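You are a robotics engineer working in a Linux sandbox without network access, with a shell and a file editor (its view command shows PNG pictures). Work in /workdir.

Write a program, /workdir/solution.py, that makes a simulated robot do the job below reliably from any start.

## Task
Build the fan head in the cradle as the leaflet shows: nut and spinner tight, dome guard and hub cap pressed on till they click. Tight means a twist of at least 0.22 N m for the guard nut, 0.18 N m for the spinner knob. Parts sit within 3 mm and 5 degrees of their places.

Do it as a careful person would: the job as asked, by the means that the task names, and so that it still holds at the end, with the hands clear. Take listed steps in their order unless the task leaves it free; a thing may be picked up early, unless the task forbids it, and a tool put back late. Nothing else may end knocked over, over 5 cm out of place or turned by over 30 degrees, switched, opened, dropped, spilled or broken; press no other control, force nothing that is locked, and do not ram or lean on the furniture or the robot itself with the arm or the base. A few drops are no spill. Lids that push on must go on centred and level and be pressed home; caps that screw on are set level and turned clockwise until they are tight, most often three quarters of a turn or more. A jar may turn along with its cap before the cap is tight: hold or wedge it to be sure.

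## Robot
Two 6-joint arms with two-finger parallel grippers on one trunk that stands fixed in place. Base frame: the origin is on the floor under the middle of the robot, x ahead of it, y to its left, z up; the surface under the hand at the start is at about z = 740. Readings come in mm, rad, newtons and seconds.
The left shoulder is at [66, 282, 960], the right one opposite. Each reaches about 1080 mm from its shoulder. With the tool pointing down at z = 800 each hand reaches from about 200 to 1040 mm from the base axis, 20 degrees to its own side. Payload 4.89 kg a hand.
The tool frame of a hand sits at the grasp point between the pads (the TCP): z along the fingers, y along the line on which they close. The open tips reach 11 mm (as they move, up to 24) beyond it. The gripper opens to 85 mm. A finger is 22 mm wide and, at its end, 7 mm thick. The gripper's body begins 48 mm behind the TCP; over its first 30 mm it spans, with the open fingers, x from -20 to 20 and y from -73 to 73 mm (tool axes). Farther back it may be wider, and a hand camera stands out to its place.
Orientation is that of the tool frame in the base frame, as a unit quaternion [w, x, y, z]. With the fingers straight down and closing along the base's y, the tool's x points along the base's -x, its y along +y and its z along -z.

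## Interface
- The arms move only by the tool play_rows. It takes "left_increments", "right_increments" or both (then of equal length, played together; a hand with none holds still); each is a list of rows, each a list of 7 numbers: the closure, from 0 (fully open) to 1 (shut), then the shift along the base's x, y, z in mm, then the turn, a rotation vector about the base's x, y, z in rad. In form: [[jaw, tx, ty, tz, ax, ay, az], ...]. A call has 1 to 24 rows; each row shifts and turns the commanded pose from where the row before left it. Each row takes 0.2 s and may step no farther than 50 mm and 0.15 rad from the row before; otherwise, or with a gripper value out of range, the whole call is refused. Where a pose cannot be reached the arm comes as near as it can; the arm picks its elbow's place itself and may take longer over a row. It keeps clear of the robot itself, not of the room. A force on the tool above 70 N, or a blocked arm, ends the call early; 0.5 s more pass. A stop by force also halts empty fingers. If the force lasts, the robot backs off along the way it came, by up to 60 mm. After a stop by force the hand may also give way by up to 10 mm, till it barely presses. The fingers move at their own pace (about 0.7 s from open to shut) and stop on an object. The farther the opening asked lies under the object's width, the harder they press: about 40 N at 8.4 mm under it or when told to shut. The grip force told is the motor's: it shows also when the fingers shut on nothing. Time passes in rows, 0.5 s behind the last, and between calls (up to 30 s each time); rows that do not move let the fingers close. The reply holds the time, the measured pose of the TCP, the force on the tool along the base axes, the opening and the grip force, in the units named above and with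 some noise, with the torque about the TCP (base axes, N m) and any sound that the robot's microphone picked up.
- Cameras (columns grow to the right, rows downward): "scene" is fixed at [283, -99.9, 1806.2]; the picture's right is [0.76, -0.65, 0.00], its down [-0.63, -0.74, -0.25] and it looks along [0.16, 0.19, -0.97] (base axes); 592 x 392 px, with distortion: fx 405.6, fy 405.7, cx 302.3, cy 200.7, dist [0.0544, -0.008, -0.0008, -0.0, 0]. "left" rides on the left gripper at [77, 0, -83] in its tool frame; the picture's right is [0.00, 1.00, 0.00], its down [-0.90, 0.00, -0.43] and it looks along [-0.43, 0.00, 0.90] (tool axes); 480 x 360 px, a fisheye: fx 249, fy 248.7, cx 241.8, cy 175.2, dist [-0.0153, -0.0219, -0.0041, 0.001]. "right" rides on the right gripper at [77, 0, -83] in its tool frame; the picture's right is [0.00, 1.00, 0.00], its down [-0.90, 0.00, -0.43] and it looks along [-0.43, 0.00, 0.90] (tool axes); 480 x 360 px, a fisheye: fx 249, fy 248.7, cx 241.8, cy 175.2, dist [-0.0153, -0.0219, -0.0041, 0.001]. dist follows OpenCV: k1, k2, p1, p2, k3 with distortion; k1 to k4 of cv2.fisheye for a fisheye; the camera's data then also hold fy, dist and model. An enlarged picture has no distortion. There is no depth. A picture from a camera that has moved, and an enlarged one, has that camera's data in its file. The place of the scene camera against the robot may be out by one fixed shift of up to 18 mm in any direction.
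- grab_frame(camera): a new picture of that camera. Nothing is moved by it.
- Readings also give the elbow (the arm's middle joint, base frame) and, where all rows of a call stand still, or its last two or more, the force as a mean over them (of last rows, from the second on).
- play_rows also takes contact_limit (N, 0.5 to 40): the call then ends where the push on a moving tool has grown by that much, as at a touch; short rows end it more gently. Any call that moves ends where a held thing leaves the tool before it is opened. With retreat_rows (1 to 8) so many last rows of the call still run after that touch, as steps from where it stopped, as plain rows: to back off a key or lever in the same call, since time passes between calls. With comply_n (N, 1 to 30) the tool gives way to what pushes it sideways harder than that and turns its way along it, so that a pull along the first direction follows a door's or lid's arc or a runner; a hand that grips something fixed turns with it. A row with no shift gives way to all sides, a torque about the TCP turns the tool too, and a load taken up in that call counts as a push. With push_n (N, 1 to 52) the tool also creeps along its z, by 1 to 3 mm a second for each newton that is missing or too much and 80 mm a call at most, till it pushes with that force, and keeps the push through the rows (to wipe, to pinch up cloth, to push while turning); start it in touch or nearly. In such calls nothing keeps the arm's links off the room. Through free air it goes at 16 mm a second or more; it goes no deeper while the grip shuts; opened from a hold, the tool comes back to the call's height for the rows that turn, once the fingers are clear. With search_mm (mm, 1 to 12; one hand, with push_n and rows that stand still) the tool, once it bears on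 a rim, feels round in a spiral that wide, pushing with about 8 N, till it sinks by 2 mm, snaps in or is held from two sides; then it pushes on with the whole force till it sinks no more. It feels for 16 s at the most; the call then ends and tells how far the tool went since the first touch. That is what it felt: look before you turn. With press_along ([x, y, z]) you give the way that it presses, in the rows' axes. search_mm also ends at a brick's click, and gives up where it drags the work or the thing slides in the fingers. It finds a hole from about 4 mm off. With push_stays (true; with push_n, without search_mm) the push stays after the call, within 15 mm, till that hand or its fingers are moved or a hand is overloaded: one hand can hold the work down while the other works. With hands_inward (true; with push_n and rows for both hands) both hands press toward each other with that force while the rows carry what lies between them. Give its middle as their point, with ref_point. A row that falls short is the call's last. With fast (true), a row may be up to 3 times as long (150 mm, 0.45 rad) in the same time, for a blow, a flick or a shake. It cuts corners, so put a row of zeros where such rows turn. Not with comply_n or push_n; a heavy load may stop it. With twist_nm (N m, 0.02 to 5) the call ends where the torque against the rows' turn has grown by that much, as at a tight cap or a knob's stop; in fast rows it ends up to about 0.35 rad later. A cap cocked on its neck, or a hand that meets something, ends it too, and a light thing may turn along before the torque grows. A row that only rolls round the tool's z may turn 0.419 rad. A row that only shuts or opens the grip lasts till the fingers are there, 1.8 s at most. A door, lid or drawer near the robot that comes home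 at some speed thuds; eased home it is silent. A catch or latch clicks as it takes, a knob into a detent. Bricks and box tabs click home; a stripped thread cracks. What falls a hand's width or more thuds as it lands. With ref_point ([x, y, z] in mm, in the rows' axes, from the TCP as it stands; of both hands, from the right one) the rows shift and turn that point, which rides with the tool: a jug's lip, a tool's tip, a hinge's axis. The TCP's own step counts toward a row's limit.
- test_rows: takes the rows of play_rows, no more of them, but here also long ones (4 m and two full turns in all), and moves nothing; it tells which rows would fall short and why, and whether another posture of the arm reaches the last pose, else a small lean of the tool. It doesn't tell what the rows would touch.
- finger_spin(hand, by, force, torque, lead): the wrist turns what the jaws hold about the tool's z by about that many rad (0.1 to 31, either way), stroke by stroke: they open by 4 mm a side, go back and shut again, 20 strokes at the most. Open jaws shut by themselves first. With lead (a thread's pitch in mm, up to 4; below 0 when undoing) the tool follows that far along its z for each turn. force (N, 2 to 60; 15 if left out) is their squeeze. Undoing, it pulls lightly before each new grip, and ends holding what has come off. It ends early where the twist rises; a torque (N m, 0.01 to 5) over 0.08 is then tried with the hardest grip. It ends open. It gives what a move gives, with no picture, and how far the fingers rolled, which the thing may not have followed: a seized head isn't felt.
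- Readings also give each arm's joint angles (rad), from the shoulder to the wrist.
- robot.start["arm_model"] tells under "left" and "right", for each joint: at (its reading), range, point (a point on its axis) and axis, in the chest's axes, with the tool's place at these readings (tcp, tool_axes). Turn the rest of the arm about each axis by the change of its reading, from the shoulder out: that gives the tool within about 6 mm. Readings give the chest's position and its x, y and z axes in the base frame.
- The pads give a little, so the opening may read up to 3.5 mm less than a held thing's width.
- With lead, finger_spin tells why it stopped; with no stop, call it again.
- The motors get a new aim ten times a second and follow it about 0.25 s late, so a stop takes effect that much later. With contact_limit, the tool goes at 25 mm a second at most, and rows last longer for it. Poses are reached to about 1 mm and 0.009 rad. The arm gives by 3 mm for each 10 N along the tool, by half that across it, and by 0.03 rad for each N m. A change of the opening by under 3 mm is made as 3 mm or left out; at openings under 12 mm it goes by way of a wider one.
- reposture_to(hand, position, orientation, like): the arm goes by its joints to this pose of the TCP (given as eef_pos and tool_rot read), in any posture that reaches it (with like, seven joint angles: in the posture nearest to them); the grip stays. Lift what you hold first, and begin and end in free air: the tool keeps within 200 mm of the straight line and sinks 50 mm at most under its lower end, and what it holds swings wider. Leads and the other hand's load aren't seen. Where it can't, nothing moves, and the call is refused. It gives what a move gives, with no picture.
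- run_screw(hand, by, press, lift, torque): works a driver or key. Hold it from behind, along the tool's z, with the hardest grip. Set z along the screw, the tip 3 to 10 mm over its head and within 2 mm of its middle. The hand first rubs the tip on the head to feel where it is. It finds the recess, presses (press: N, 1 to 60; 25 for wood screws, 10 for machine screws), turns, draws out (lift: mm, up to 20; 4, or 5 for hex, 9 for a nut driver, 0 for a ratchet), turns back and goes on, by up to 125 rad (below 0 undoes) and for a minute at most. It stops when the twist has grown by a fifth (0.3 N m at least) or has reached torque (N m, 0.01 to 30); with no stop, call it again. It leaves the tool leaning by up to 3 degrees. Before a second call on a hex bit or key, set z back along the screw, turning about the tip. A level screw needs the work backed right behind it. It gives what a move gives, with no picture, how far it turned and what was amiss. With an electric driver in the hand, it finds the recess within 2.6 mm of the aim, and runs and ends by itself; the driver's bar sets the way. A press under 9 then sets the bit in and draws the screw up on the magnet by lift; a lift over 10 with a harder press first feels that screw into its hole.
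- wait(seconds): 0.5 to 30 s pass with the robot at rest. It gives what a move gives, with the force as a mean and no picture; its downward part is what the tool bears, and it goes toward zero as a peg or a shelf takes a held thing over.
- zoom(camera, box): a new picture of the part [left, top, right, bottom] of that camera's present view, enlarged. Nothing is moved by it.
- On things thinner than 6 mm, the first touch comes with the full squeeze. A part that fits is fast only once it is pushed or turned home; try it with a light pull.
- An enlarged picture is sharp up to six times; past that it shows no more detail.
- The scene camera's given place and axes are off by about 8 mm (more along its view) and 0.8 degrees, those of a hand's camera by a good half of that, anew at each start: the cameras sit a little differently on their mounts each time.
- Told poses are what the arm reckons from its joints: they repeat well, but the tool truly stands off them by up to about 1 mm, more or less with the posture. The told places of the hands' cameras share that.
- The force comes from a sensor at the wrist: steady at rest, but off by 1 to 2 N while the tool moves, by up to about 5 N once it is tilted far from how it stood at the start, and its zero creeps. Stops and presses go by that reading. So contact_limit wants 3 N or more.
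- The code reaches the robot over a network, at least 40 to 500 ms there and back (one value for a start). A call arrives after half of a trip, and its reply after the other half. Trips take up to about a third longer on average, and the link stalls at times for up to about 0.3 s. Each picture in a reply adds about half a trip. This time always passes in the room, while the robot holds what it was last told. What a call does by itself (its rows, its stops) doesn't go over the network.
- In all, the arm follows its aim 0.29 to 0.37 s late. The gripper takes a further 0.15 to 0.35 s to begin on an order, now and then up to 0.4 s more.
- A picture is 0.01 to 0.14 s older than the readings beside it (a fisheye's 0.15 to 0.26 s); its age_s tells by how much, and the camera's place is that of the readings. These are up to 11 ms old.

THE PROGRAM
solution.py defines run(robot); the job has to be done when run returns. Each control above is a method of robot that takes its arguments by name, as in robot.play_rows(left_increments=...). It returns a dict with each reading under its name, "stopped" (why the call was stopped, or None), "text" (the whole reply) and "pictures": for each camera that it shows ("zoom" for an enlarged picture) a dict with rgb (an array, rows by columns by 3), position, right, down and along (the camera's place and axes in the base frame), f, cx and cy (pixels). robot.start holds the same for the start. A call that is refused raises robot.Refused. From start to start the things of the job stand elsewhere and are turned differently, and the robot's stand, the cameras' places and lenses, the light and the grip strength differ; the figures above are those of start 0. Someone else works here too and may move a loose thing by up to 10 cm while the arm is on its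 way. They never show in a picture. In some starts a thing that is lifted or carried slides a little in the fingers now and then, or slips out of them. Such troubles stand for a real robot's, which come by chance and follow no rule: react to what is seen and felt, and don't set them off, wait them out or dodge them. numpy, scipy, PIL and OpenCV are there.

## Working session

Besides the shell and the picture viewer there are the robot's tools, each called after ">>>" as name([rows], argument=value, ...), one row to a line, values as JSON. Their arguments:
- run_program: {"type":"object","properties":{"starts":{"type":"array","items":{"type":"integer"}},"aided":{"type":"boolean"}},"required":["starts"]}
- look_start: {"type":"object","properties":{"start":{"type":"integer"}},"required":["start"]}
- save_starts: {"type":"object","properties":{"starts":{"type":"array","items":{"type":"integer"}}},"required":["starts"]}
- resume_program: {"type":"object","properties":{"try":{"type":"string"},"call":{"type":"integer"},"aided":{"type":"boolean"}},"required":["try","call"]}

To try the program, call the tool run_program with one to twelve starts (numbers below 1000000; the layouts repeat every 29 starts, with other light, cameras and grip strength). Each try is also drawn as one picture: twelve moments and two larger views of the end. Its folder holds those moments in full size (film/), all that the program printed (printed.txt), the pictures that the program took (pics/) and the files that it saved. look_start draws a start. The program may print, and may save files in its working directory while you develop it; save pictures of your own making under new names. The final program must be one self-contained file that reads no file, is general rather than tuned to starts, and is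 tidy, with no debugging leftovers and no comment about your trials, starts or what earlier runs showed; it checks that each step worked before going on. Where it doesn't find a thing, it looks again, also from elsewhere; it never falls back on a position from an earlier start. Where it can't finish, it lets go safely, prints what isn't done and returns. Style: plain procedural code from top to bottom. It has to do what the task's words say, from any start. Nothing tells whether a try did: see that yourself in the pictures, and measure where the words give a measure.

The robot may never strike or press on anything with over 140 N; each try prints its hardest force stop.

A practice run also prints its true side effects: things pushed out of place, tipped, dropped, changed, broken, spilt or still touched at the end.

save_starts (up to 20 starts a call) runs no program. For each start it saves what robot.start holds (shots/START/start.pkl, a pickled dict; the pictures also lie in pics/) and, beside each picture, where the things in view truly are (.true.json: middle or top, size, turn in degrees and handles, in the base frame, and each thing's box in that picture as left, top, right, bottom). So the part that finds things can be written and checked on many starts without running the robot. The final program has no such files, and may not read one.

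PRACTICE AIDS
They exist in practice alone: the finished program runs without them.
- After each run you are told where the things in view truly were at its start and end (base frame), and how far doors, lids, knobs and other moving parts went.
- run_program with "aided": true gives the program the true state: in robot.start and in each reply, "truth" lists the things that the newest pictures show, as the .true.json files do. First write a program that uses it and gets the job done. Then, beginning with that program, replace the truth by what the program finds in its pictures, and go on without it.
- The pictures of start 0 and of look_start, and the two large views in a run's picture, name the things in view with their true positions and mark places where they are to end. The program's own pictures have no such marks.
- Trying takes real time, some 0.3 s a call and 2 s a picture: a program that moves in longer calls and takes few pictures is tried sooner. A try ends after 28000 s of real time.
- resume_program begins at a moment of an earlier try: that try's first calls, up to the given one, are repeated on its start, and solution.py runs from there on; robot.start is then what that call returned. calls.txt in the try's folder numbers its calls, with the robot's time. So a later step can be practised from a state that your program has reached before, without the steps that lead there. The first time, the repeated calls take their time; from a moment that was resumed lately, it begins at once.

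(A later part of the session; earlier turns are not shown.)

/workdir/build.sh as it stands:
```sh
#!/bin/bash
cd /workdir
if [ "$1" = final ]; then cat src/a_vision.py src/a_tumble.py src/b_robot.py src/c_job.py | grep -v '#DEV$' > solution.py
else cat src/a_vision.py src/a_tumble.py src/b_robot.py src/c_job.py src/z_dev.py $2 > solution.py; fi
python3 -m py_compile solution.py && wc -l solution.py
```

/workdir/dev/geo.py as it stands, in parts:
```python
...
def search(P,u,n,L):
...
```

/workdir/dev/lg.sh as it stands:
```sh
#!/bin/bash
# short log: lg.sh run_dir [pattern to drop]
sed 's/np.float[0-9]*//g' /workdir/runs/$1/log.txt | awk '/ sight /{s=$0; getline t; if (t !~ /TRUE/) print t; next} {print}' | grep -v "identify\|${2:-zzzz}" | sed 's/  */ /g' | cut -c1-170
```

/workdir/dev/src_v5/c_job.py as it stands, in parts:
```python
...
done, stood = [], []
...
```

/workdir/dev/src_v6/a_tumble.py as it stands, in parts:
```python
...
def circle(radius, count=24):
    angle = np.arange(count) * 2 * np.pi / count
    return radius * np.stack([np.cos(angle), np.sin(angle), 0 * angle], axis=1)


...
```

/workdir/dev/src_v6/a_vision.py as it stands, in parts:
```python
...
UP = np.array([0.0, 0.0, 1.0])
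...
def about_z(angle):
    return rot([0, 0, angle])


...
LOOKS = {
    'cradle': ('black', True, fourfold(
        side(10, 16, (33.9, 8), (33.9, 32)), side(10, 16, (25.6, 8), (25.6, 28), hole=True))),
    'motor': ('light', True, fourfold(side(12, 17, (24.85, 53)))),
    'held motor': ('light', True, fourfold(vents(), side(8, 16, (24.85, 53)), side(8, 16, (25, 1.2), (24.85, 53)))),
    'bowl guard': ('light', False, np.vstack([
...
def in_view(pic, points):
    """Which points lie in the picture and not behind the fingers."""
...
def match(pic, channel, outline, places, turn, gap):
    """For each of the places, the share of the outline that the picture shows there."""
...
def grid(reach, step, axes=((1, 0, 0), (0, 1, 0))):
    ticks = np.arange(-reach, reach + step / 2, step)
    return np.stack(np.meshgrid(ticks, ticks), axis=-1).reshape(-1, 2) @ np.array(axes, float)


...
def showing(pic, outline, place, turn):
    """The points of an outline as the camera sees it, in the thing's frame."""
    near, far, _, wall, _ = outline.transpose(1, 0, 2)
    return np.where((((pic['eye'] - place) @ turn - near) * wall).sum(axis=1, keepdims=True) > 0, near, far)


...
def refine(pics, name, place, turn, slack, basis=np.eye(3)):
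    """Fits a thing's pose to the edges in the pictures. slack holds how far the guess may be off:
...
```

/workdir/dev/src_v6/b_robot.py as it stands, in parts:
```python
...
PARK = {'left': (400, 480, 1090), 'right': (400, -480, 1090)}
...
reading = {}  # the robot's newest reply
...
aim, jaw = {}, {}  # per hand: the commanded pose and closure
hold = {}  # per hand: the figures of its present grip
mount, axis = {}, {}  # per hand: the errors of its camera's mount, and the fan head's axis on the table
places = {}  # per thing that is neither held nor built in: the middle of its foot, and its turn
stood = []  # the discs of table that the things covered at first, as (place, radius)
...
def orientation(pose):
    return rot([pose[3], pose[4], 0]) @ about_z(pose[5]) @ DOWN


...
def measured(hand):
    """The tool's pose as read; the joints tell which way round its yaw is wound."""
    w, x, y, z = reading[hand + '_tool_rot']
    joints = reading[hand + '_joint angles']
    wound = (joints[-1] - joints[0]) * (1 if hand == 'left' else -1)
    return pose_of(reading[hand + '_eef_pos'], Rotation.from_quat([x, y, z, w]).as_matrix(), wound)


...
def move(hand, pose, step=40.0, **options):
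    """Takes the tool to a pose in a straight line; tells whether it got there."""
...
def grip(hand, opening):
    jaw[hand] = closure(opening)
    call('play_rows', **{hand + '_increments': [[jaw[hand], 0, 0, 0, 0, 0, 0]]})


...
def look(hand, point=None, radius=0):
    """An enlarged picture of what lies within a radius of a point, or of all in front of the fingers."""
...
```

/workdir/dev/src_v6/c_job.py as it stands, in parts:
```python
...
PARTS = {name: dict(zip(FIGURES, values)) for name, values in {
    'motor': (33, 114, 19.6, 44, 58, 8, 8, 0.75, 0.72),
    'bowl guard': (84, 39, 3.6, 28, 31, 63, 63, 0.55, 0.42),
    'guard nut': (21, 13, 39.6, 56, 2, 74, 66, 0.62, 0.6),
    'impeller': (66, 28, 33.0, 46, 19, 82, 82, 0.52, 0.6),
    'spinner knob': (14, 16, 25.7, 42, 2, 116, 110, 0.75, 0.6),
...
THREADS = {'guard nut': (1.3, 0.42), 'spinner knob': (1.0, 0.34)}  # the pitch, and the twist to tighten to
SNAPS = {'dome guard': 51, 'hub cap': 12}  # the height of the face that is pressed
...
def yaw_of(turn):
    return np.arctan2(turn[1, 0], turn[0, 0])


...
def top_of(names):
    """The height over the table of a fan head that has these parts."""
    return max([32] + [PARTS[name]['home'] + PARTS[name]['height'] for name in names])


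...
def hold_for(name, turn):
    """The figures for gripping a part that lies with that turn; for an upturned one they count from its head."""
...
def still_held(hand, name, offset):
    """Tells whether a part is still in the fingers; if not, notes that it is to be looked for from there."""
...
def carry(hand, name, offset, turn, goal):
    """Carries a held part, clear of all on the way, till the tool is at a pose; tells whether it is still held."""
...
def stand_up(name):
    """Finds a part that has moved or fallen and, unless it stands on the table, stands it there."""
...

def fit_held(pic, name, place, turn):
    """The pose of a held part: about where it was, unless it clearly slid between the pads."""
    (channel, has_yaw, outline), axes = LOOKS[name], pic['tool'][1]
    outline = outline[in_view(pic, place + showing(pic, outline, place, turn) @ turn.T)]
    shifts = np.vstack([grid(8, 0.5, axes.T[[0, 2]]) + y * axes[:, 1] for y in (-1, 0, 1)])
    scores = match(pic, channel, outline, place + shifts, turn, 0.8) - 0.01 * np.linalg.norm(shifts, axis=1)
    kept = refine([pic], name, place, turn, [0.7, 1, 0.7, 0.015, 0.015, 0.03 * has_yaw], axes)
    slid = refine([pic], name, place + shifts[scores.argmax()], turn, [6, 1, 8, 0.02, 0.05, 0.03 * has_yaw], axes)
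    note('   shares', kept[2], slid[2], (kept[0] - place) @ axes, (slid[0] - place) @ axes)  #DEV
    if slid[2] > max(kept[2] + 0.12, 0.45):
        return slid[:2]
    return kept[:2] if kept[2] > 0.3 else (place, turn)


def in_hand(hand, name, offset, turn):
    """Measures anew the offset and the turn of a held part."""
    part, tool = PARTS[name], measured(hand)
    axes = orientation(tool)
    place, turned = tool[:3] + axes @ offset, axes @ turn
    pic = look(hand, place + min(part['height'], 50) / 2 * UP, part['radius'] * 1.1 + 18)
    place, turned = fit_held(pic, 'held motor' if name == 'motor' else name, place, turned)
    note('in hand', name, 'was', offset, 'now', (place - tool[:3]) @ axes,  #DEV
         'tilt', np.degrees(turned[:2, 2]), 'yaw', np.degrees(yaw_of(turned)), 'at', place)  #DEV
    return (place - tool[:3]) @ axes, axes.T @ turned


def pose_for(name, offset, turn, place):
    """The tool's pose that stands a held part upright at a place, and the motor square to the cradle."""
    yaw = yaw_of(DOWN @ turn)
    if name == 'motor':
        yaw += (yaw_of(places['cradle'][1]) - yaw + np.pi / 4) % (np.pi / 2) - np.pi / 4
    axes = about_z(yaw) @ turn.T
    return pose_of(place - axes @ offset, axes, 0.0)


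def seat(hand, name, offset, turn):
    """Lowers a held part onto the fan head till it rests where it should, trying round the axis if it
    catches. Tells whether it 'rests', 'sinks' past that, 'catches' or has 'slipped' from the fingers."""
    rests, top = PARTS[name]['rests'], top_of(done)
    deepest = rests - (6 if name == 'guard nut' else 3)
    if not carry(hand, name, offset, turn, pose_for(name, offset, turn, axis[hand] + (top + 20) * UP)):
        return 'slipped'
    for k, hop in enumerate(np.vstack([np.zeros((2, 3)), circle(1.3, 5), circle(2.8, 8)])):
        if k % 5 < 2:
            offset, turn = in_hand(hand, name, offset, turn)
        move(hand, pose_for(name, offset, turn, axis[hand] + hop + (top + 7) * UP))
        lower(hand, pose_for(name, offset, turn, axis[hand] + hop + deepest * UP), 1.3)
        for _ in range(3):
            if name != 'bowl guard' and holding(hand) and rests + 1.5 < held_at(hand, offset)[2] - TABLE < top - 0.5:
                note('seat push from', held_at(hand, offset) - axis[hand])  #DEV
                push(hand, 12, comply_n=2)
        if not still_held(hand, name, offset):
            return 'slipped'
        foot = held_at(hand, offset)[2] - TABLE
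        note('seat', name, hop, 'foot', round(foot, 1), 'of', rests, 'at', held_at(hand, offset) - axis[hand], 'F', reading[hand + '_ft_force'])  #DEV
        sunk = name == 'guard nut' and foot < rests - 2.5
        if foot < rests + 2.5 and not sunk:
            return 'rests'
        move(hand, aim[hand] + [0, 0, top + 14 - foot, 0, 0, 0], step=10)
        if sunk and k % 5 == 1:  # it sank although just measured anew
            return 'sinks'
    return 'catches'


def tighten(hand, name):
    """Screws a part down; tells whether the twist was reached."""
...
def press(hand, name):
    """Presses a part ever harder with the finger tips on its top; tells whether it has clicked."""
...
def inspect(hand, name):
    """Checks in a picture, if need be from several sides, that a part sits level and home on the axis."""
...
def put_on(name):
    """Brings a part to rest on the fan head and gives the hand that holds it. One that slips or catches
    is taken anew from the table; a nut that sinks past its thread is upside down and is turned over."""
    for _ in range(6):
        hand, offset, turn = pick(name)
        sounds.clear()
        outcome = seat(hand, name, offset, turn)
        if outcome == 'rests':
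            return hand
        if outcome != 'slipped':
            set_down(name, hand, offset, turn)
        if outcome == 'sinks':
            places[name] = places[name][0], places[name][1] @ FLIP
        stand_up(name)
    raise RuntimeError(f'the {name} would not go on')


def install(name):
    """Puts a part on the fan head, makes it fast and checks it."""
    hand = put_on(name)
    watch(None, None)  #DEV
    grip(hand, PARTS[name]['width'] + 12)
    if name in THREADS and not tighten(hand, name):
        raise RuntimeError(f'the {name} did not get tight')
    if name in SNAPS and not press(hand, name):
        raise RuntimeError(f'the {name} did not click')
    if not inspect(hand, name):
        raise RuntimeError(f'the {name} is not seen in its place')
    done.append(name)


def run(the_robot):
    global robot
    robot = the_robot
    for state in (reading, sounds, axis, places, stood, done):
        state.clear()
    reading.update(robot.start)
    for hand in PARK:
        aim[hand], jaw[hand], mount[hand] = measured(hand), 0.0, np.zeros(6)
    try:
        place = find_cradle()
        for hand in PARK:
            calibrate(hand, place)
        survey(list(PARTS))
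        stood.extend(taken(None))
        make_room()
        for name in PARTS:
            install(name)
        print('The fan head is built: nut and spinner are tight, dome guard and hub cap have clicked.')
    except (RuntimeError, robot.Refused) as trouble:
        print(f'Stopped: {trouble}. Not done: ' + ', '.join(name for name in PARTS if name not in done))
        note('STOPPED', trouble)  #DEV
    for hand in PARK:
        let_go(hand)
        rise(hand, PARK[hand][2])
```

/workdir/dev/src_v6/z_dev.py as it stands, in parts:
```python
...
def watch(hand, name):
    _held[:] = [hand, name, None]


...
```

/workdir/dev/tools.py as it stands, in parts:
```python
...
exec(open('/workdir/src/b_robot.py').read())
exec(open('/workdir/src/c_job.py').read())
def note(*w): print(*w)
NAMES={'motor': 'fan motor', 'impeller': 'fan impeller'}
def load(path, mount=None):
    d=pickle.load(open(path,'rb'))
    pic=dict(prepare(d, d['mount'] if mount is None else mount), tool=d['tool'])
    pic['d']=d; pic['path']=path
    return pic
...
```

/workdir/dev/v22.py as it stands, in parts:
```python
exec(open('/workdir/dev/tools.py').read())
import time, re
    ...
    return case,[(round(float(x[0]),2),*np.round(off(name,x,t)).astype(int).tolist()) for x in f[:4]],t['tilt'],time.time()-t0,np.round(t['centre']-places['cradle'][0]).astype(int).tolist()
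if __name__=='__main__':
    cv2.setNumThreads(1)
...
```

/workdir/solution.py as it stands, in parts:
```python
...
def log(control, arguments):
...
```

```bash
cd /workdir && python3 - <<'E'
p='src/c_job.py'; s=open(p).read()
old=s[s.index("def fit_held("):s.index("def pose_for(")]
new='''def fit_held(pic, name, place, turn):
    """The place and turn of a held part, and the share of its outline that fits: about where it was,
    unless it clearly slid or turned between the pads."""
    (channel, has_yaw, outline), axes = LOOKS[name], pic['tool'][1]
    outline = outline[in_view(pic, place + showing(pic, outline, place, turn) @ turn.T)]
    shifts = np.vstack([grid(8, 0.5, axes.T[[0, 2]]) + y * axes[:, 1] for y in (-1, 0, 1)])
    yaws = np.arange(-5, 6) * 0.03 if has_yaw else [0]
    scores = np.array([match(pic, channel, outline, place + shifts, about_z(yaw) @ turn, 0.8) for yaw in yaws])
    k, i = np.unravel_index((scores - 0.01 * np.linalg.norm(shifts, axis=1)).argmax(), scores.shape)
    kept = refine([pic], name, place, turn, [0.7, 1, 0.7, 0.015, 0.015, 0.03 * has_yaw], axes)
    slid = refine([pic], name, place + shifts[i], about_z(yaws[k]) @ turn, [6, 1, 8, 0.02, 0.05, 0.03 * has_yaw], axes)
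    note('   shares', kept[2], slid[2], (kept[0] - place) @ axes, (slid[0] - place) @ axes)  #DEV
    return (slid if slid[2] > kept[2] + 0.12 else kept)[:3]


def in_hand(hand, name, offset, turn):
    """Measures anew the offset and the turn of a held part; None if it doesn't show near its place in the fingers."""
    part, tool = PARTS[name], measured(hand)
    axes = orientation(tool)
    place, turned = tool[:3] + axes @ offset, axes @ turn
    pic = look(hand, place + min(part['height'], 50) / 2 * UP, part['radius'] * 1.1 + 18)
    place, turned, share = fit_held(pic, 'held motor' if name == 'motor' else name, place, turned)
    note('in hand', name, 'was', offset, 'now', (place - tool[:3]) @ axes,  #DEV
         'tilt', np.degrees(turned[:2, 2]), 'yaw', np.degrees(yaw_of(turned)), 'at', place)  #DEV
    return ((place - tool[:3]) @ axes, axes.T @ turned) if share > 0.42 else None


'''
s=s.replace(old,new)
open(p,'w').write(s)
E
cat > dev/v30.py <<'E'
exec(open('/workdir/dev/tools.py').read())
import re
from multiprocessing import Pool
def note(*w): pass
old=open('/workdir/dev/src_v6/c_job.py').read()
exec(old[old.index('def fit_held('):old.index('def in_hand(')].replace('def fit_held','def fit_old'))
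def one(f):
    pic=load(f); d=pic['d']; name=d['name']; t=d['truth'].get(NAMES.get(name,name))
    if not t: return None
    tcp,axes,_=d['tool']; st=d['state']
    place,turn=tcp+axes@st['offset'],axes@st['turn']
    n='held motor' if name=='motor' else name
    out=[]
    for fit in (fit_old(pic,n,place,turn),fit_held(pic,n,place,turn)):
        mid=fit[0]+fit[1][:,2]*PARTS[name]['height']/2
        e=mid-t['centre']; dy=(np.degrees(yaw_of(fit[1]))-t['yaw']+45)%90-45 if LOOKS[name][1] else 0
        out.append((np.hypot(*e[:2]),e[2],dy,fit[2] if len(fit)>2 else 0))
    return name,f[-40:],out
if __name__=='__main__':
    cv2.setNumThreads(1)
    fs=sorted(sum((glob.glob(f'/workdir/runs/{p}/p*_in_hand_*') for p in sys.argv[1].split(',')),[]))
    fs=[f for f in fs if re.search(sys.argv[2],f)]
    with Pool(2) as p: res=[r for r in p.map(one,fs) if r]
    for name in PARTS:
        v=np.array([r[2] for r in res if r[0]==name])
        if len(v)==0: continue
        print(name,len(v),'old',np.sqrt((v[:,0,:3]**2).mean(0)),'new',np.sqrt((v[:,1,:3]**2).mean(0)),'share min',np.sort(v[:,1,3])[:3])
        for r in res:
            if r[0]==name and (max(r[2][0][0],r[2][1][0])>1.9 or max(abs(r[2][0][2]),abs(r[2][1][2]))>2.5): print('   ',r[1],np.array(r[2]).ravel())
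E
export OMP_NUM_THREADS=1; python3 dev/v30.py '029_*,03*,040_*' 'motor|impeller'
```

```text
motor 61 old [1.63 0.53 0.35] new [1.58 0.53 0.28] share min [0.64 0.64 0.64]
    /runs/038_start46/p060_in_hand_motor.pkl [ 3.38  0.45  1.56  0.    1.65 -0.36  0.27  0.9 ]
    /runs/038_start46/p061_in_hand_motor.pkl [3.95 0.86 0.58 0.   3.95 0.86 0.58 0.64]
    /runs/038_start46/p062_in_hand_motor.pkl [4.6  0.81 0.79 0.   4.6  0.81 0.79 0.65]
    /runs/038_start46/p063_in_hand_motor.pkl [4.45 0.79 0.73 0.   4.45 0.79 0.73 0.69]
    /runs/038_start46/p064_in_hand_motor.pkl [3.72 1.95 0.29 0.   3.72 1.95 0.29 0.64]
    /runs/038_start46/p065_in_hand_motor.pkl [3.9  1.67 0.61 0.   3.9  1.67 0.61 0.64]
impeller 52 old [1.05 0.46 0.49] new [1.03 0.46 0.27] share min [0.83 0.84 0.86]
    uns/035_start2/p156_in_hand_impeller.pkl [ 2.05 -0.08  0.31  0.    2.06 -0.08  0.27  0.96]
    uns/035_start5/p121_in_hand_impeller.pkl [ 1.96 -0.04  0.12  0.    1.96 -0.04  0.12  0.89]
```

```bash
cd /workdir && python3 - <<'E'
p='src/c_job.py'; s=open(p).read()
old=s[s.index("def seat("):s.index("        move(hand, pose_for(name, offset, turn, axis[hand] + hop + (top + 7) * UP))")]
new='''def seat(hand, name, gripped):
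    """Lowers a part, gripped with that (offset, turn), onto the fan head till it rests where it should,
    trying round the axis if it catches. Tells whether it 'rests', 'sinks' past that, 'catches', or has
    'shifted' too far in the fingers or 'slipped' from them."""
    (offset, turn), rests, top = gripped, PARTS[name]['rests'], top_of(done)
    deepest = rests - (6 if name == 'guard nut' else 3)
    if not carry(hand, name, offset, turn, pose_for(name, offset, turn, axis[hand] + (top + 20) * UP)):
        return 'slipped'
    for k, hop in enumerate(np.vstack([np.zeros((2, 3)), circle(1.3, 5), circle(2.8, 8)])):
        if k % 5 < 2:
            seen = in_hand(hand, name, *gripped)
            if not seen:
                return 'shifted' if still_held(hand, name, offset) else 'slipped'
            offset, turn = seen
'''
s=s.replace(old,new)
s=s.replace("outcome = seat(hand, name, offset, turn)","outcome = seat(hand, name, (offset, turn))")
s=s.replace('''    """Brings a part to rest on the fan head and gives the hand that holds it. One that slips or catches
    is taken anew from the table; a nut that sinks past its thread is upside down and is turned over."""''',
'''    """Brings a part to rest on the fan head and gives the hand that holds it. One that slips, shifts or
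    catches is taken anew from the table; a nut that sinks past its thread is upside down and is turned over."""''')
old=s[s.index("def install("):s.index("def run(")]
new='''def install(name):
    """Puts a part on the fan head, makes it fast if it has to be, and checks it. One that has stayed
    loose and is not in its place is looked for and put on anew."""
    for _ in range(3):
        hand = put_on(name)
        watch(None, None)  #DEV
        grip(hand, PARTS[name]['width'] + 12)
        fast = (name in THREADS and tighten(hand, name)) or (name in SNAPS and press(hand, name))
        if inspect(hand, name):
            if not fast and (name in THREADS or name in SNAPS):
                raise RuntimeError(f'the {name} did not ' + ('click' if name in SNAPS else 'get tight'))
            done.append(name)
            return
        if fast:
            break
        places[name] = axis[hand] + 50 * UP, np.eye(3)
        stand_up(name)
    raise RuntimeError(f'the {name} is not seen in its place')


'''
s=s.replace(old,new)
open(p,'w').write(s)
E
./build.sh && python3 - <<'E'
exec(open('/workdir/dev/tools.py').read())
import json
j=json.load(open('/workdir/runs/039_start55/pics/332_zoom.json')); print(j)
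E
sed -n 283,290p runs/039_start55/calls.txt
```

```text
1455 solution.py
{'position': [414.0, -28.5, 1018.2], 'right': [-0.0029, 1.0, -0.0027], 'down': [0.9017, 0.0038, 0.4323], 'along': [0.4323, -0.0012, -0.9017], 'f': 730.0, 'cx': 246.2, 'cy': 66.7, 'age_s': 0.196}
283 861.2 s play_rows
284 862.6 s play_rows
285 864.8 s play_rows
286 867.0 s play_rows
287 867.3 s zoom
288 868.8 s play_rows
289 871.8 s play_rows
290 874.2 s play_rows
```

```bash
cd /workdir && ls runs/040_start55/*.pkl | tail -4 && python3 - <<'E'
import pickle,glob,numpy as np
f=sorted(glob.glob('/workdir/runs/040_start55/p*_in_hand_hub*'))[0]
d=pickle.load(open(f,'rb'))
L=pickle.load(open(sorted(glob.glob('/workdir/runs/040_start55/p*_inspect_motor*'))[0],'rb'))
S=pickle.load(open(sorted(glob.glob('/workdir/runs/040_start55/p*_sight*'))[0],'rb'))
print(d['hand'],L['hand'])
A=lambda a:'np.array('+repr(np.asarray(a).tolist())+')'
open('/workdir/dev/x_resume.py','w').write(f'''

_pick=pick
_first=[1]
def pick(name):
    if _first:
        _first.clear()
        hold['right']=hold_for(name,np.eye(3))
        return 'right',np.array([0,0,25.]),orientation(measured('right')).T
    return _pick(name)
def _run(the_robot):
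    global robot
    robot=the_robot
    reading.update(robot.start)
    robot.start['pictures']=dict(robot.start.get('pictures') or {{}})
    for hand in PARK:
        aim[hand], jaw[hand] = measured(hand), 0.0
        robot.start['pictures'][hand]=robot.grab_frame(camera=hand)['pictures'][hand]
    jaw['right']=1.0
    mount['right'],mount['left']={A(d['mount'])},{A(L['mount'])}
    axis['right'],axis['left']={A(d['axis'])},{A(L['axis'])}
    places['cradle']={A(d['places']['cradle'][0])},{A(d['places']['cradle'][1])}
    stood.extend([{', '.join(f"({A(v[0])},PARTS.get({k!r},dict(radius=41))['radius'])" for k,v in S['places'].items())}])
    done.extend(list(PARTS)[:6])
    install('hub cap')
''')
E
./build.sh dev dev/x_resume.py
```

```text
runs/040_start55/p061_sight_hub.pkl
runs/040_start55/p062_sight_hub.pkl
runs/040_start55/p063_in_hand_hub.pkl
runs/040_start55/p064_inspect_hub.pkl
right left
1480 solution.py
```

>>> resume_program(try="039_start55", call=286, aided=true)

```text
start 55: the program ran to its end; ended at 1141 s after 132 calls; force stops 0; side effects: none; picture: runs/041_start55/film.png
truly, at the start (base frame, mm): fan motor middle [381.0, 165.0, 797.0], turned 141.0 degrees; bowl guard middle [541.0, 132.0, 759.0], turned -11.0 degrees; fan impeller middle [321.0, -191.0, 754.0], turned 94.0 degrees; guard nut middle [324.0, 65.0, 746.0], turned 48.0 degrees; spinner knob middle [447.0, -110.0, 748.0], turned 65.0 degrees; dome guard middle [534.0, -253.0, 769.0], turned -106.0 degrees; hub cap middle [556.0, -14.0, 746.0], turned -17.0 degrees; leaflet middle [768.0, -24.0, 873.0], turned -90.0 degrees; blue plug middle [485.0, 471.0, 747.0], turned -90.0 degrees
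truly, at the end (base frame, mm): fan motor middle [490.0, -30.0, 805.0], turned -179.0 degrees; bowl guard middle [490.0, -30.0, 822.0], turned -114.0 degrees; fan impeller middle [490.0, -30.0, 836.0], turned 93.0 degrees; guard nut middle [490.0, -30.0, 812.0], turned 26.0 degrees; spinner knob middle [490.0, -30.0, 858.0], turned 82.0 degrees; dome guard middle [490.0, -30.0, 862.0], turned -106.0 degrees; hub cap middle [490.0, -30.0, 890.0], turned -177.0 degrees; leaflet middle [768.0, -24.0, 873.0], turned -90.0 degrees; green plug middle [430.0, 471.0, 747.0], turned -90.0 degrees; red plug middle [375.0, 459.0, 747.0], turned -90.0 degrees; yellow plug middle [320.0, 459.0, 747.0], turned -90.0 degrees; blue plug middle [485.0, 471.0, 747.0], turned -90.0 degrees
```

```bash
cd /workdir && dev/lg.sh 041_start55 | head -50 | cut -c1-150
```

```text
[ 871.8] MOVED hub cap [491. -28. 975. 2.] -> [491. -28. 964. 1.] [957.0, 970.0]
[ 871.8] shares 0.37 0.35 [0.18 0.58 0.28] [-9.52 -1.64 -4.04]
[ 871.8] in hand hub cap was [ 0. 0. 25.] now [ 0.18 0.58 25.28] tilt [0.23 0.06] yaw -0.0 at [490.37 -29.72 910.92]
 TRUE ([491.0, -28.0], [957.0, 970.0], 'tilt', 1, 'yaw', -80.0)
[ 871.8] set down hub cap lean -0.0 at [ 360.68 -140.17 765.07 0. -0. 0. ]
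[ 873.9] MOVED hub cap [491. -28. 964. 1.] -> [491. -28. 975. 1.] [968.0, 982.0]
[ 876.1] MOVED hub cap [491. -28. 975. 1.] -> [ 361. -138. 975. 2.] [968.0, 982.0]
[ 883.4] MOVED hub cap [ 361. -138. 975. 2.] -> [ 361. -138. 813. 2.] [806.0, 820.0]
[ 887.8] MOVED hub cap [ 361. -138. 813. 2.] -> [ 361. -138. 789. 2.] [782.0, 796.0]
[ 889.0] MOVED hub cap [ 361. -138. 789. 2.] -> [ 360. -153. 758. 116.] [736.0, 779.0]
[ 891.6] MOVED hub cap [ 360. -153. 758. 116.] -> [ 360. -162. 746. 180.] [740.0, 752.0]
[ 923.4] grasp hub cap [ 371.71 -168.07 765.14 0.41 0.79 -0.51] room 10.13
[ 950.1] set down hub cap lean -2.2 at [ 348.83 -160.21 771.03 0. -0.64 0. ]
[ 953.3] HELD hub cap [ -5.79 1.06 21.94 179. 108.67] tool [ 371.5 -168. 944.3 0.41 0.79 -0.52] w 35.2
[ 957.1] HELD hub cap [-5.17 0.75 22.55 92. 91.24] tool [ 348.3 -159.7 943.9 -0. -0.65 -0. ] w 34.8
[ 968.9] MOVED hub cap [ 366. -160. 758. 92.] -> [ 363. -165. 758. 84.] [739.0, 776.0]
[1004.1] grasp hub cap [ 368.12 -166.03 774.25 0. 0.26 -0.01] room 14.95
[1027.3] set down hub cap lean -1.2 at [ 360.72 -176.04 767.69 0.64 -0. 1.57]
[1030.1] HELD hub cap [ 0.93 0.34 17.34 84. 90.46] tool [ 367.4 -166.4 940.5 0. 0.26 -0.01] w 36.0
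[1034.1] HELD hub cap [-0.45 -0.03 16.74 32. 89.26] tool [ 360.9 -175.3 940.2 0.64 -0. 1.57] w 36.0
[1046.4] MOVED hub cap [ 361. -166. 754. 32.] -> [ 363. -166. 746. 0.] [740.0, 752.0]
[1094.4] grasp hub cap [ 362.88 -166.08 764.92 0. -0. 0. ] room 16.47
[1116.5] HELD hub cap [ 1.04 -0.1 18.7 0. -176.23] tool [ 363. -165.9 935.7 0. -0. 0. ] w 35.6
[1118.7] shares 0.91 0.89 [-0.36 -0.1 1.07] [-0.82 -0.1 1.74]
[1118.7] in hand hub cap was [ 0.32 0.02 24.5 ] now [-0.05 -0.08 25.57] tilt [ 0.76 -0.17] yaw 0.0 at [491.3 -30.33 910.03]
 TRUE ([490.0, -30.0], [910.0, 923.0], 'tilt', 0, 'yaw', -176.0)
[1123.9] seat hub cap [0. 0. 0.] foot 144.9 of 145 at [ 0.28 -0.06 144.94] F [0.2, 0.8, -0.2]
[1134.7] ! play_rows ['heard: snap']
[1134.7] press 20 snap [490.3 -29.9 921. -0. -0. 0.01] [-3.7, -2.1, 20.4]
[1140.7] inspect hub cap [-0.03 0.19 -1.09] [1.05 0.28] 0.92
 TRUE ([490.0, -30.0], [884.0, 896.0], 'tilt', 0, 'yaw', -177.0)
[1140.7] END ['motor', 'bowl guard', 'guard nut', 'impeller', 'spinner knob', 'dome guard', 'hub cap'] 22.68
```

```bash
cd /workdir && sed -i 's/if share > 0.42 else None/if share > 0.5 else None/' src/c_job.py && ./build.sh final && awk 'length>120' solution.py; cp solution.py dev/final_v2.py; ./build.sh && cat > dev/ev.sh <<'E'
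#!/bin/bash
# events of a batch
for d in /workdir/runs/$1_*; do echo "== $(basename $d) $(sed 's/np.float[0-9]*//g' $d/log.txt | grep "SLIPPED\|MISSED\|STOPPED\|force on\|blocked" | sed 's/  */ /g; s/^\[ *\([0-9]*\)[^]]*\]/\1/; s/ \[.*//' | tr '\n' ';' | cut -c1-260) seats $(grep -c ' seat [a-z ]* \[.*foot' $d/log.txt)"; done
E
chmod +x dev/ev.sh
```

```text
1354 solution.py
1455 solution.py
```

>>> run_program(starts=[65,66,67,68,69,70,71,72,73,74,75,76], aided=true)

```text
start 65: the program ran to its end; ended at 881 s after 293 calls; force stops 0; side effects: none; picture: runs/042_start65/film.png
truly, at the start (base frame, mm): fan motor middle [330.0, 198.0, 797.0], turned 23.0 degrees; bowl guard middle [367.0, 347.0, 759.0], turned 104.0 degrees; fan impeller middle [288.0, -83.0, 754.0], turned 132.0 degrees; guard nut middle [276.0, 111.0, 746.0], turned -89.0 degrees; spinner knob middle [511.0, 91.0, 748.0], turned -47.0 degrees; dome guard middle [482.0, -191.0, 769.0], turned -89.0 degrees; hub cap middle [307.0, -241.0, 746.0], turned 88.0 degrees; leaflet middle [715.0, -47.0, 873.0], turned -92.0 degrees; blue plug middle [435.0, 521.0, 747.0], turned -90.0 degrees
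truly, at the end (base frame, mm): fan motor middle [440.0, 20.0, 805.0], turned 2.0 degrees; bowl guard middle [441.0, 20.0, 822.0], turned 105.0 degrees; fan impeller middle [441.0, 20.0, 836.0], turned 132.0 degrees; guard nut middle [440.0, 20.0, 812.0], turned -107.0 degrees; spinner knob middle [440.0, 20.0, 858.0], turned -20.0 degrees; dome guard middle [441.0, 20.0, 862.0], turned -89.0 degrees; hub cap middle [441.0, 20.0, 890.0], turned 79.0 degrees; green plug middle [380.0, 521.0, 747.0], turned -90.0 degrees; blue plug middle [435.0, 521.0, 747.0], turned -90.0 degrees; red plug middle [325.0, 509.0, 747.0], turned -90.0 degrees; yellow plug middle [270.0, 509.0, 747.0], turned -90.0 degrees; leaflet middle [715.0, -47.0, 873.0], turned -92.0 degrees
The fan head is built: nut and spinner are tight, dome guard and hub cap have clicked.

start 66: the program ran to its end; ended at 999 s after 376 calls; force stops 0; side effects: none; picture: runs/042_start66/film.png
truly, at the start (base frame, mm): fan motor middle [570.0, 140.0, 797.0], turned -99.0 degrees; bowl guard middle [548.0, 366.0, 759.0], turned -159.0 degrees; fan impeller middle [352.0, -70.0, 754.0], turned -70.0 degrees; guard nut middle [406.0, 59.0, 746.0], turned -77.0 degrees; spinner knob middle [452.0, 142.0, 748.0], turned 9.0 degrees; dome guard middle [542.0, -113.0, 769.0], turned -86.0 degrees; hub cap middle [320.0, -208.0, 746.0], turned -174.0 degrees; leaflet middle [772.0, 9.0, 873.0], turned -96.0 degrees
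truly, at the end (base frame, mm): fan motor middle [490.0, 71.0, 805.0], turned -90.0 degrees; bowl guard middle [490.0, 71.0, 822.0], turned -159.0 degrees; fan impeller middle [490.0, 70.0, 836.0], turned -70.0 degrees; guard nut middle [490.0, 71.0, 812.0], turned -78.0 degrees; spinner knob middle [490.0, 71.0, 858.0], turned 92.0 degrees; dome guard middle [490.0, 71.0, 862.0], turned -86.0 degrees; hub cap middle [490.0, 71.0, 890.0], turned -172.0 degrees; red plug middle [375.0, 559.0, 747.0], turned -90.0 degrees; green plug middle [430.0, 571.0, 747.0], turned -90.0 degrees; yellow plug middle [320.0, 559.0, 747.0], turned -90.0 degrees; blue plug middle [485.0, 571.0, 747.0], turned -90.0 degrees; leaflet middle [772.0, 9.0, 873.0], turned -96.0 degrees
The fan head is built: nut and spinner are tight, dome guard and hub cap have clicked.

start 67: the program ran to its end; ended at 1122 s after 423 calls; force stops 0; side effects: none; picture: runs/042_start67/film.png
truly, at the start (base frame, mm): fan motor middle [435.0, 303.0, 797.0], turned -147.0 degrees; bowl guard middle [636.0, 318.0, 759.0], turned -83.0 degrees; fan impeller middle [433.0, 139.0, 754.0], turned 132.0 degrees; guard nut middle [481.0, 386.0, 746.0], turned 66.0 degrees; spinner knob middle [647.0, 60.0, 748.0], turned 90.0 degrees; dome guard middle [572.0, -122.0, 769.0], turned 24.0 degrees; hub cap middle [406.0, -75.0, 746.0], turned -162.0 degrees; red plug middle [475.0, 609.0, 747.0], turned -90.0 degrees; green plug middle [530.0, 621.0, 747.0], turned -90.0 degrees; blue plug middle [585.0, 621.0, 747.0], turned -90.0 degrees; yellow plug middle [420.0, 609.0, 747.0], turned -90.0 degrees; leaflet middle [884.0, 59.0, 873.0], turned -94.0 degrees
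truly, at the end (base frame, mm): fan motor middle [590.0, 120.0, 805.0], turned -178.0 degrees; bowl guard middle [590.0, 120.0, 822.0], turned -115.0 degrees; fan impeller middle [590.0, 120.0, 836.0], turned 131.0 degrees; guard nut middle [590.0, 120.0, 812.0], turned 55.0 degrees; spinner knob middle [590.0, 120.0, 858.0], turned 107.0 degrees; dome guard middle [590.0, 120.0, 862.0], turned 24.0 degrees; hub cap middle [590.0, 120.0, 890.0], turned -162.0 degrees; yellow plug middle [420.0, 609.0, 747.0], turned -90.0 degrees; red plug middle [475.0, 609.0, 747.0], turned -90.0 degrees; green plug middle [530.0, 621.0, 747.0], turned -90.0 degrees; leaflet middle [884.0, 59.0, 873.0], turned -94.0 degrees; blue plug middle [585.0, 621.0, 747.0], turned -90.0 degrees
The fan head is built: nut and spinner are tight, dome guard and hub cap have clicked.

start 68: the program ran to its end; ended at 880 s after 254 calls; force stops 0; side effects: none; picture: runs/042_start68/film.png
truly, at the start (base frame, mm): fan motor middle [386.0, 264.0, 797.0], turned -117.0 degrees; bowl guard middle [577.0, 291.0, 759.0], turned 51.0 degrees; fan impeller middle [388.0, -49.0, 754.0], turned 83.0 degrees; guard nut middle [432.0, 126.0, 746.0], turned 80.0 degrees; spinner knob middle [355.0, -247.0, 748.0], turned 180.0 degrees; dome guard middle [595.0, -121.0, 769.0], turned 64.0 degrees; hub cap middle [356.0, -187.0, 746.0], turned -85.0 degrees; leaflet middle [845.0, 84.0, 873.0], turned -85.0 degrees
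truly, at the end (base frame, mm): fan motor middle [540.0, 21.0, 805.0], turned -90.0 degrees; bowl guard middle [540.0, 21.0, 822.0], turned -28.0 degrees; fan impeller middle [540.0, 20.0, 836.0], turned 104.0 degrees; guard nut middle [540.0, 21.0, 812.0], turned 78.0 degrees; spinner knob middle [540.0, 21.0, 858.0], turned 124.0 degrees; dome guard middle [540.0, 21.0, 862.0], turned 94.0 degrees; hub cap middle [540.0, 21.0, 890.0], turned -85.0 degrees; red plug middle [425.0, 509.0, 747.0], turned -90.0 degrees; yellow plug middle [370.0, 509.0, 747.0], turned -90.0 degrees; green plug middle [480.0, 521.0, 747.0], turned -90.0 degrees; blue plug middle [535.0, 521.0, 747.0], turned -90.0 degrees; leaflet middle [845.0, 84.0, 873.0], turned -85.0 degrees
The fan head is built: nut and spinner are tight, dome guard and hub cap have clicked.

start 69: the program ran to its end; ended at 887 s after 296 calls; force stops 0; side effects: none; picture: runs/042_start69/film.png
truly, at the start (base frame, mm): fan motor middle [369.0, 167.0, 797.0], turned -156.0 degrees; bowl guard middle [567.0, 248.0, 759.0], turned 125.0 degrees; fan impeller middle [416.0, -40.0, 754.0], turned -86.0 degrees; guard nut middle [449.0, 82.0, 746.0], turned 32.0 degrees; spinner knob middle [643.0, 34.0, 748.0], turned 151.0 degrees; dome guard middle [598.0, -129.0, 769.0], turned -84.0 degrees; hub cap middle [450.0, -175.0, 746.0], turned 29.0 degrees; leaflet middle [822.0, 86.0, 873.0], turned -85.0 degrees
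truly, at the end (base frame, mm): fan motor middle [540.0, 70.0, 805.0], turned -178.0 degrees; bowl guard middle [540.0, 70.0, 822.0], turned 128.0 degrees; fan impeller middle [540.0, 70.0, 836.0], turned -87.0 degrees; guard nut middle [540.0, 70.0, 812.0], turned 85.0 degrees; spinner knob middle [540.0, 70.0, 858.0], turned 125.0 degrees; dome guard middle [540.0, 70.0, 862.0], turned -84.0 degrees; hub cap middle [540.0, 70.0, 890.0], turned 30.0 degrees; red plug middle [425.0, 559.0, 747.0], turned -90.0 degrees; yellow plug middle [370.0, 559.0, 747.0], turned -90.0 degrees; green plug middle [480.0, 571.0, 747.0], turned -90.0 degrees; blue plug middle [535.0, 571.0, 747.0], turned -90.0 degrees; leaflet middle [822.0, 86.0, 873.0], turned -85.0 degrees
The fan head is built: nut and spinner are tight, dome guard and hub cap have clicked.

start 70: the program ran to its end; ended at 776 s after 250 calls; force stops 0; side effects: none; picture: runs/042_start70/film.png
truly, at the start (base frame, mm): fan motor middle [426.0, 235.0, 797.0], turned -162.0 degrees; bowl guard middle [552.0, 384.0, 759.0], turned -2.0 degrees; fan impeller middle [316.0, -46.0, 754.0], turned -162.0 degrees; guard nut middle [325.0, 174.0, 746.0], turned 10.0 degrees; spinner knob middle [393.0, 370.0, 748.0], turned 69.0 degrees; dome guard middle [542.0, -75.0, 769.0], turned -100.0 degrees; hub cap middle [315.0, -169.0, 746.0], turned -163.0 degrees; leaflet middle [801.0, 90.0, 873.0], turned -95.0 degrees; blue plug middle [485.0, 621.0, 747.0], turned -90.0 degrees; green plug middle [430.0, 621.0, 747.0], turned -90.0 degrees; red plug middle [375.0, 609.0, 747.0], turned -90.0 degrees; yellow plug middle [320.0, 609.0, 747.0], turned -90.0 degrees
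truly, at the end (base frame, mm): fan motor middle [490.0, 120.0, 805.0], turned -178.0 degrees; bowl guard middle [490.0, 121.0, 822.0], turned -2.0 degrees; fan impeller middle [490.0, 120.0, 836.0], turned -166.0 degrees; guard nut middle [490.0, 120.0, 812.0], turned -6.0 degrees; spinner knob middle [490.0, 120.0, 858.0], turned 45.0 degrees; dome guard middle [490.0, 121.0, 862.0], turned -100.0 degrees; hub cap middle [490.0, 121.0, 890.0], turned -163.0 degrees; red plug middle [375.0, 609.0, 747.0], turned -90.0 degrees; green plug middle [430.0, 621.0, 747.0], turned -90.0 degrees; yellow plug middle [320.0, 609.0, 747.0], turned -90.0 degrees; blue plug middle [485.0, 621.0, 747.0], turned -90.0 degrees; leaflet middle [801.0, 90.0, 873.0], turned -95.0 degrees
The fan head is built: nut and spinner are tight, dome guard and hub cap have clicked.

start 71: the program ran to its end; ended at 774 s after 251 calls; force stops 0; side effects: none; picture: runs/042_start71/film.png
truly, at the start (base frame, mm): fan motor middle [426.0, 252.0, 797.0], turned 91.0 degrees; bowl guard middle [358.0, 502.0, 759.0], turned 176.0 degrees; fan impeller middle [318.0, 116.0, 754.0], turned 80.0 degrees; guard nut middle [546.0, 307.0, 746.0], turned 161.0 degrees; spinner knob middle [304.0, 247.0, 748.0], turned -15.0 degrees; dome guard middle [503.0, -6.0, 769.0], turned -92.0 degrees; hub cap middle [364.0, -129.0, 746.0], turned -28.0 degrees; blue plug middle [485.0, 671.0, 747.0], turned -90.0 degrees; green plug middle [430.0, 671.0, 747.0], turned -90.0 degrees; red plug middle [375.0, 659.0, 747.0], turned -90.0 degrees; yellow plug middle [320.0, 659.0, 747.0], turned -90.0 degrees; leaflet middle [776.0, 121.0, 873.0], turned -79.0 degrees
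truly, at the end (base frame, mm): fan motor middle [490.0, 170.0, 805.0], turned 91.0 degrees; bowl guard middle [490.0, 170.0, 822.0], turned 42.0 degrees; fan impeller middle [490.0, 171.0, 836.0], turned 79.0 degrees; guard nut middle [490.0, 170.0, 812.0], turned -132.0 degrees; spinner knob middle [490.0, 170.0, 858.0], turned -38.0 degrees; dome guard middle [490.0, 170.0, 862.0], turned -92.0 degrees; hub cap middle [490.0, 170.0, 890.0], turned -29.0 degrees; red plug middle [375.0, 659.0, 747.0], turned -90.0 degrees; leaflet middle [776.0, 121.0, 873.0], turned -79.0 degrees; green plug middle [430.0, 671.0, 747.0], turned -90.0 degrees; yellow plug middle [320.0, 659.0, 747.0], turned -90.0 degrees; blue plug middle [485.0, 671.0, 747.0], turned -90.0 degrees
The fan head is built: nut and spinner are tight, dome guard and hub cap have clicked.

start 72: the program ran to its end; ended at 1065 s after 360 calls; force stops 0; side effects: none; picture: runs/042_start72/film.png
truly, at the start (base frame, mm): fan motor middle [312.0, 225.0, 797.0], turned -26.0 degrees; bowl guard middle [533.0, 344.0, 759.0], turned 13.0 degrees; fan impeller middle [314.0, -109.0, 754.0], turned 138.0 degrees; guard nut middle [540.0, 164.0, 746.0], turned 94.0 degrees; spinner knob middle [391.0, 32.0, 748.0], turned 173.0 degrees; dome guard middle [572.0, -138.0, 769.0], turned -84.0 degrees; hub cap middle [311.0, -256.0, 746.0], turned -105.0 degrees; leaflet middle [800.0, 140.0, 873.0], turned -87.0 degrees
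truly, at the end (base frame, mm): fan motor middle [440.0, 249.0, 797.0], turned 4.0 degrees; bowl guard middle [440.0, 250.0, 814.0], turned -91.0 degrees; fan impeller middle [441.0, 249.0, 828.0], turned 141.0 degrees; guard nut middle [440.0, 249.0, 804.0], turned 29.0 degrees; spinner knob middle [440.0, 249.0, 850.0], turned -170.0 degrees; dome guard middle [440.0, 250.0, 854.0], turned -77.0 degrees; hub cap middle [311.0, -256.0, 746.0], turned -105.0 degrees
Stopped: there is no room to put the dome guard down. Not done: dome guard, hub cap

start 73: the program ran to its end; ended at 635 s after 652 calls; force stops 0; side effects: none; picture: runs/042_start73/film.png
truly, at the start (base frame, mm): fan motor middle [277.0, 218.0, 797.0], turned 167.0 degrees; bowl guard middle [482.0, 282.0, 759.0], turned 107.0 degrees; fan impeller middle [306.0, -22.0, 754.0], turned -4.0 degrees; guard nut middle [269.0, 384.0, 746.0], turned -137.0 degrees; spinner knob middle [529.0, 105.0, 748.0], turned 73.0 degrees; dome guard middle [510.0, -63.0, 769.0], turned -87.0 degrees; hub cap middle [295.0, -147.0, 746.0], turned -105.0 degrees; leaflet middle [730.0, 204.0, 873.0], turned -85.0 degrees; blue plug middle [435.0, 621.0, 747.0], turned -90.0 degrees; green plug middle [380.0, 621.0, 747.0], turned -90.0 degrees; red plug middle [325.0, 609.0, 747.0], turned -90.0 degrees; yellow plug middle [270.0, 609.0, 747.0], turned -90.0 degrees
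truly, at the end (base frame, mm): fan motor middle [440.0, 120.0, 805.0], turned -180.0 degrees; bowl guard middle [440.0, 120.0, 822.0], turned 106.0 degrees; fan impeller middle [306.0, -22.0, 754.0], turned -4.0 degrees; guard nut middle [318.0, 370.0, 746.0], turned -135.0 degrees; spinner knob middle [390.0, -120.0, 748.0], turned 39.0 degrees; dome guard middle [510.0, -63.0, 769.0], turned -87.0 degrees; hub cap middle [295.0, -147.0, 746.0], turned -105.0 degrees; red plug middle [325.0, 609.0, 747.0], turned -90.0 degrees; yellow plug middle [270.0, 609.0, 747.0], turned -90.0 degrees; green plug middle [380.0, 621.0, 747.0], turned -90.0 degrees; blue plug middle [435.0, 621.0, 747.0], turned -90.0 degrees
Stopped: the guard nut could not be picked up. Not done: guard nut, impeller, spinner knob, dome guard, hub cap

start 74: the program ran to its end; ended at 815 s after 280 calls; force stops 0; side effects: none; picture: runs/042_start74/film.png
truly, at the start (base frame, mm): fan motor middle [709.0, 199.0, 797.0], turned -58.0 degrees; bowl guard middle [704.0, 3.0, 759.0], turned -145.0 degrees; fan impeller middle [447.0, -29.0, 754.0], turned 75.0 degrees; guard nut middle [525.0, 99.0, 746.0], turned 27.0 degrees; spinner knob middle [656.0, 156.0, 748.0], turned 123.0 degrees; dome guard middle [492.0, -265.0, 769.0], turned -140.0 degrees; hub cap middle [653.0, -195.0, 746.0], turned -29.0 degrees; leaflet middle [881.0, -229.0, 873.0], turned -142.0 degrees
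truly, at the end (base frame, mm): fan motor middle [608.0, -85.0, 805.0], turned -43.0 degrees; bowl guard middle [608.0, -85.0, 822.0], turned -142.0 degrees; fan impeller middle [608.0, -85.0, 836.0], turned 75.0 degrees; guard nut middle [608.0, -85.0, 812.0], turned -1.0 degrees; spinner knob middle [608.0, -85.0, 858.0], turned 81.0 degrees; dome guard middle [608.0, -85.0, 862.0], turned -141.0 degrees; hub cap middle [608.0, -85.0, 890.0], turned -100.0 degrees; leaflet middle [881.0, -229.0, 873.0], turned -142.0 degrees
The fan head is built: nut and spinner are tight, dome guard and hub cap have clicked.

start 75: the program ran to its end; ended at 965 s after 354 calls; force stops 0; side effects: none; picture: runs/042_start75/film.png
truly, at the start (base frame, mm): fan motor middle [362.0, 41.0, 797.0], turned 119.0 degrees; bowl guard middle [569.0, 241.0, 759.0], turned -75.0 degrees; fan impeller middle [381.0, -280.0, 754.0], turned 40.0 degrees; guard nut middle [406.0, 183.0, 746.0], turned 70.0 degrees; spinner knob middle [599.0, -53.0, 748.0], turned -12.0 degrees; dome guard middle [603.0, -276.0, 769.0], turned -91.0 degrees; hub cap middle [687.0, -47.0, 746.0], turned 22.0 degrees; leaflet middle [840.0, -35.0, 873.0], turned -91.0 degrees; blue plug middle [535.0, 471.0, 747.0], turned -90.0 degrees; green plug middle [480.0, 471.0, 747.0], turned -90.0 degrees
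truly, at the end (base frame, mm): fan motor middle [541.0, -30.0, 805.0], turned 90.0 degrees; bowl guard middle [540.0, -30.0, 822.0], turned -74.0 degrees; fan impeller middle [540.0, -30.0, 836.0], turned 37.0 degrees; guard nut middle [541.0, -30.0, 812.0], turned 53.0 degrees; spinner knob middle [541.0, -30.0, 858.0], turned -40.0 degrees; dome guard middle [540.0, -30.0, 862.0], turned -90.0 degrees; hub cap middle [540.0, -30.0, 890.0], turned 22.0 degrees; leaflet middle [840.0, -35.0, 873.0], turned -91.0 degrees
The fan head is built: nut and spinner are tight, dome guard and hub cap have clicked.

start 76: the program ran to its end; ended at 1081 s after 335 calls; force stops 0; side effects: none; picture: runs/042_start76/film.png
truly, at the start (base frame, mm): fan motor middle [325.0, 260.0, 797.0], turned 8.0 degrees; bowl guard middle [462.0, 257.0, 759.0], turned 5.0 degrees; fan impeller middle [283.0, -149.0, 754.0], turned 89.0 degrees; guard nut middle [420.0, 115.0, 746.0], turned 51.0 degrees; spinner knob middle [336.0, 61.0, 748.0], turned -74.0 degrees; dome guard middle [471.0, -139.0, 769.0], turned -2.0 degrees; hub cap middle [294.0, -263.0, 746.0], turned 117.0 degrees; leaflet middle [733.0, 50.0, 873.0], turned -89.0 degrees
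truly, at the end (base frame, mm): fan motor middle [440.0, 20.0, 805.0], turned 1.0 degrees; bowl guard middle [440.0, 20.0, 822.0], turned 6.0 degrees; fan impeller middle [441.0, 21.0, 836.0], turned 89.0 degrees; guard nut middle [440.0, 20.0, 812.0], turned 160.0 degrees; spinner knob middle [440.0, 20.0, 858.0], turned -91.0 degrees; dome guard middle [440.0, 20.0, 862.0], turned 28.0 degrees; hub cap middle [440.0, 20.0, 890.0], turned 117.0 degrees; green plug middle [380.0, 521.0, 747.0], turned -90.0 degrees; blue plug middle [435.0, 521.0, 747.0], turned -90.0 degrees; red plug middle [325.0, 509.0, 747.0], turned -90.0 degrees; yellow plug middle [270.0, 509.0, 747.0], turned -90.0 degrees; leaflet middle [733.0, 50.0, 873.0], turned -89.0 degrees
The fan head is built: nut and spinner are tight, dome guard and hub cap have clicked.
```

```bash
cd /workdir && dev/ev.sh 042
```

```text
== 042_start65 133 SLIPPED spinner knob; seats 7
== 042_start66 213 SLIPPED motor;319 SLIPPED bowl guard; seats 7
== 042_start67 222 SLIPPED bowl guard;365 SLIPPED bowl guard;431 SLIPPED bowl guard; seats 7
== 042_start68  seats 7
== 042_start69  seats 7
== 042_start70  seats 7
== 042_start71  seats 7
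== 042_start72 186 SLIPPED spinner knob;301 MISSED bowl guard False;952 SLIPPED dome guard;1059 STOPPED there is no room to put the dome guard down; seats 5
== 042_start73 116 MISSED spinner knob False;632 STOPPED the guard nut could not be picked up; seats 2
== 042_start74  seats 7
== 042_start75 286 SLIPPED bowl guard; seats 7
== 042_start76 199 MISSED spinner knob False; seats 7
```

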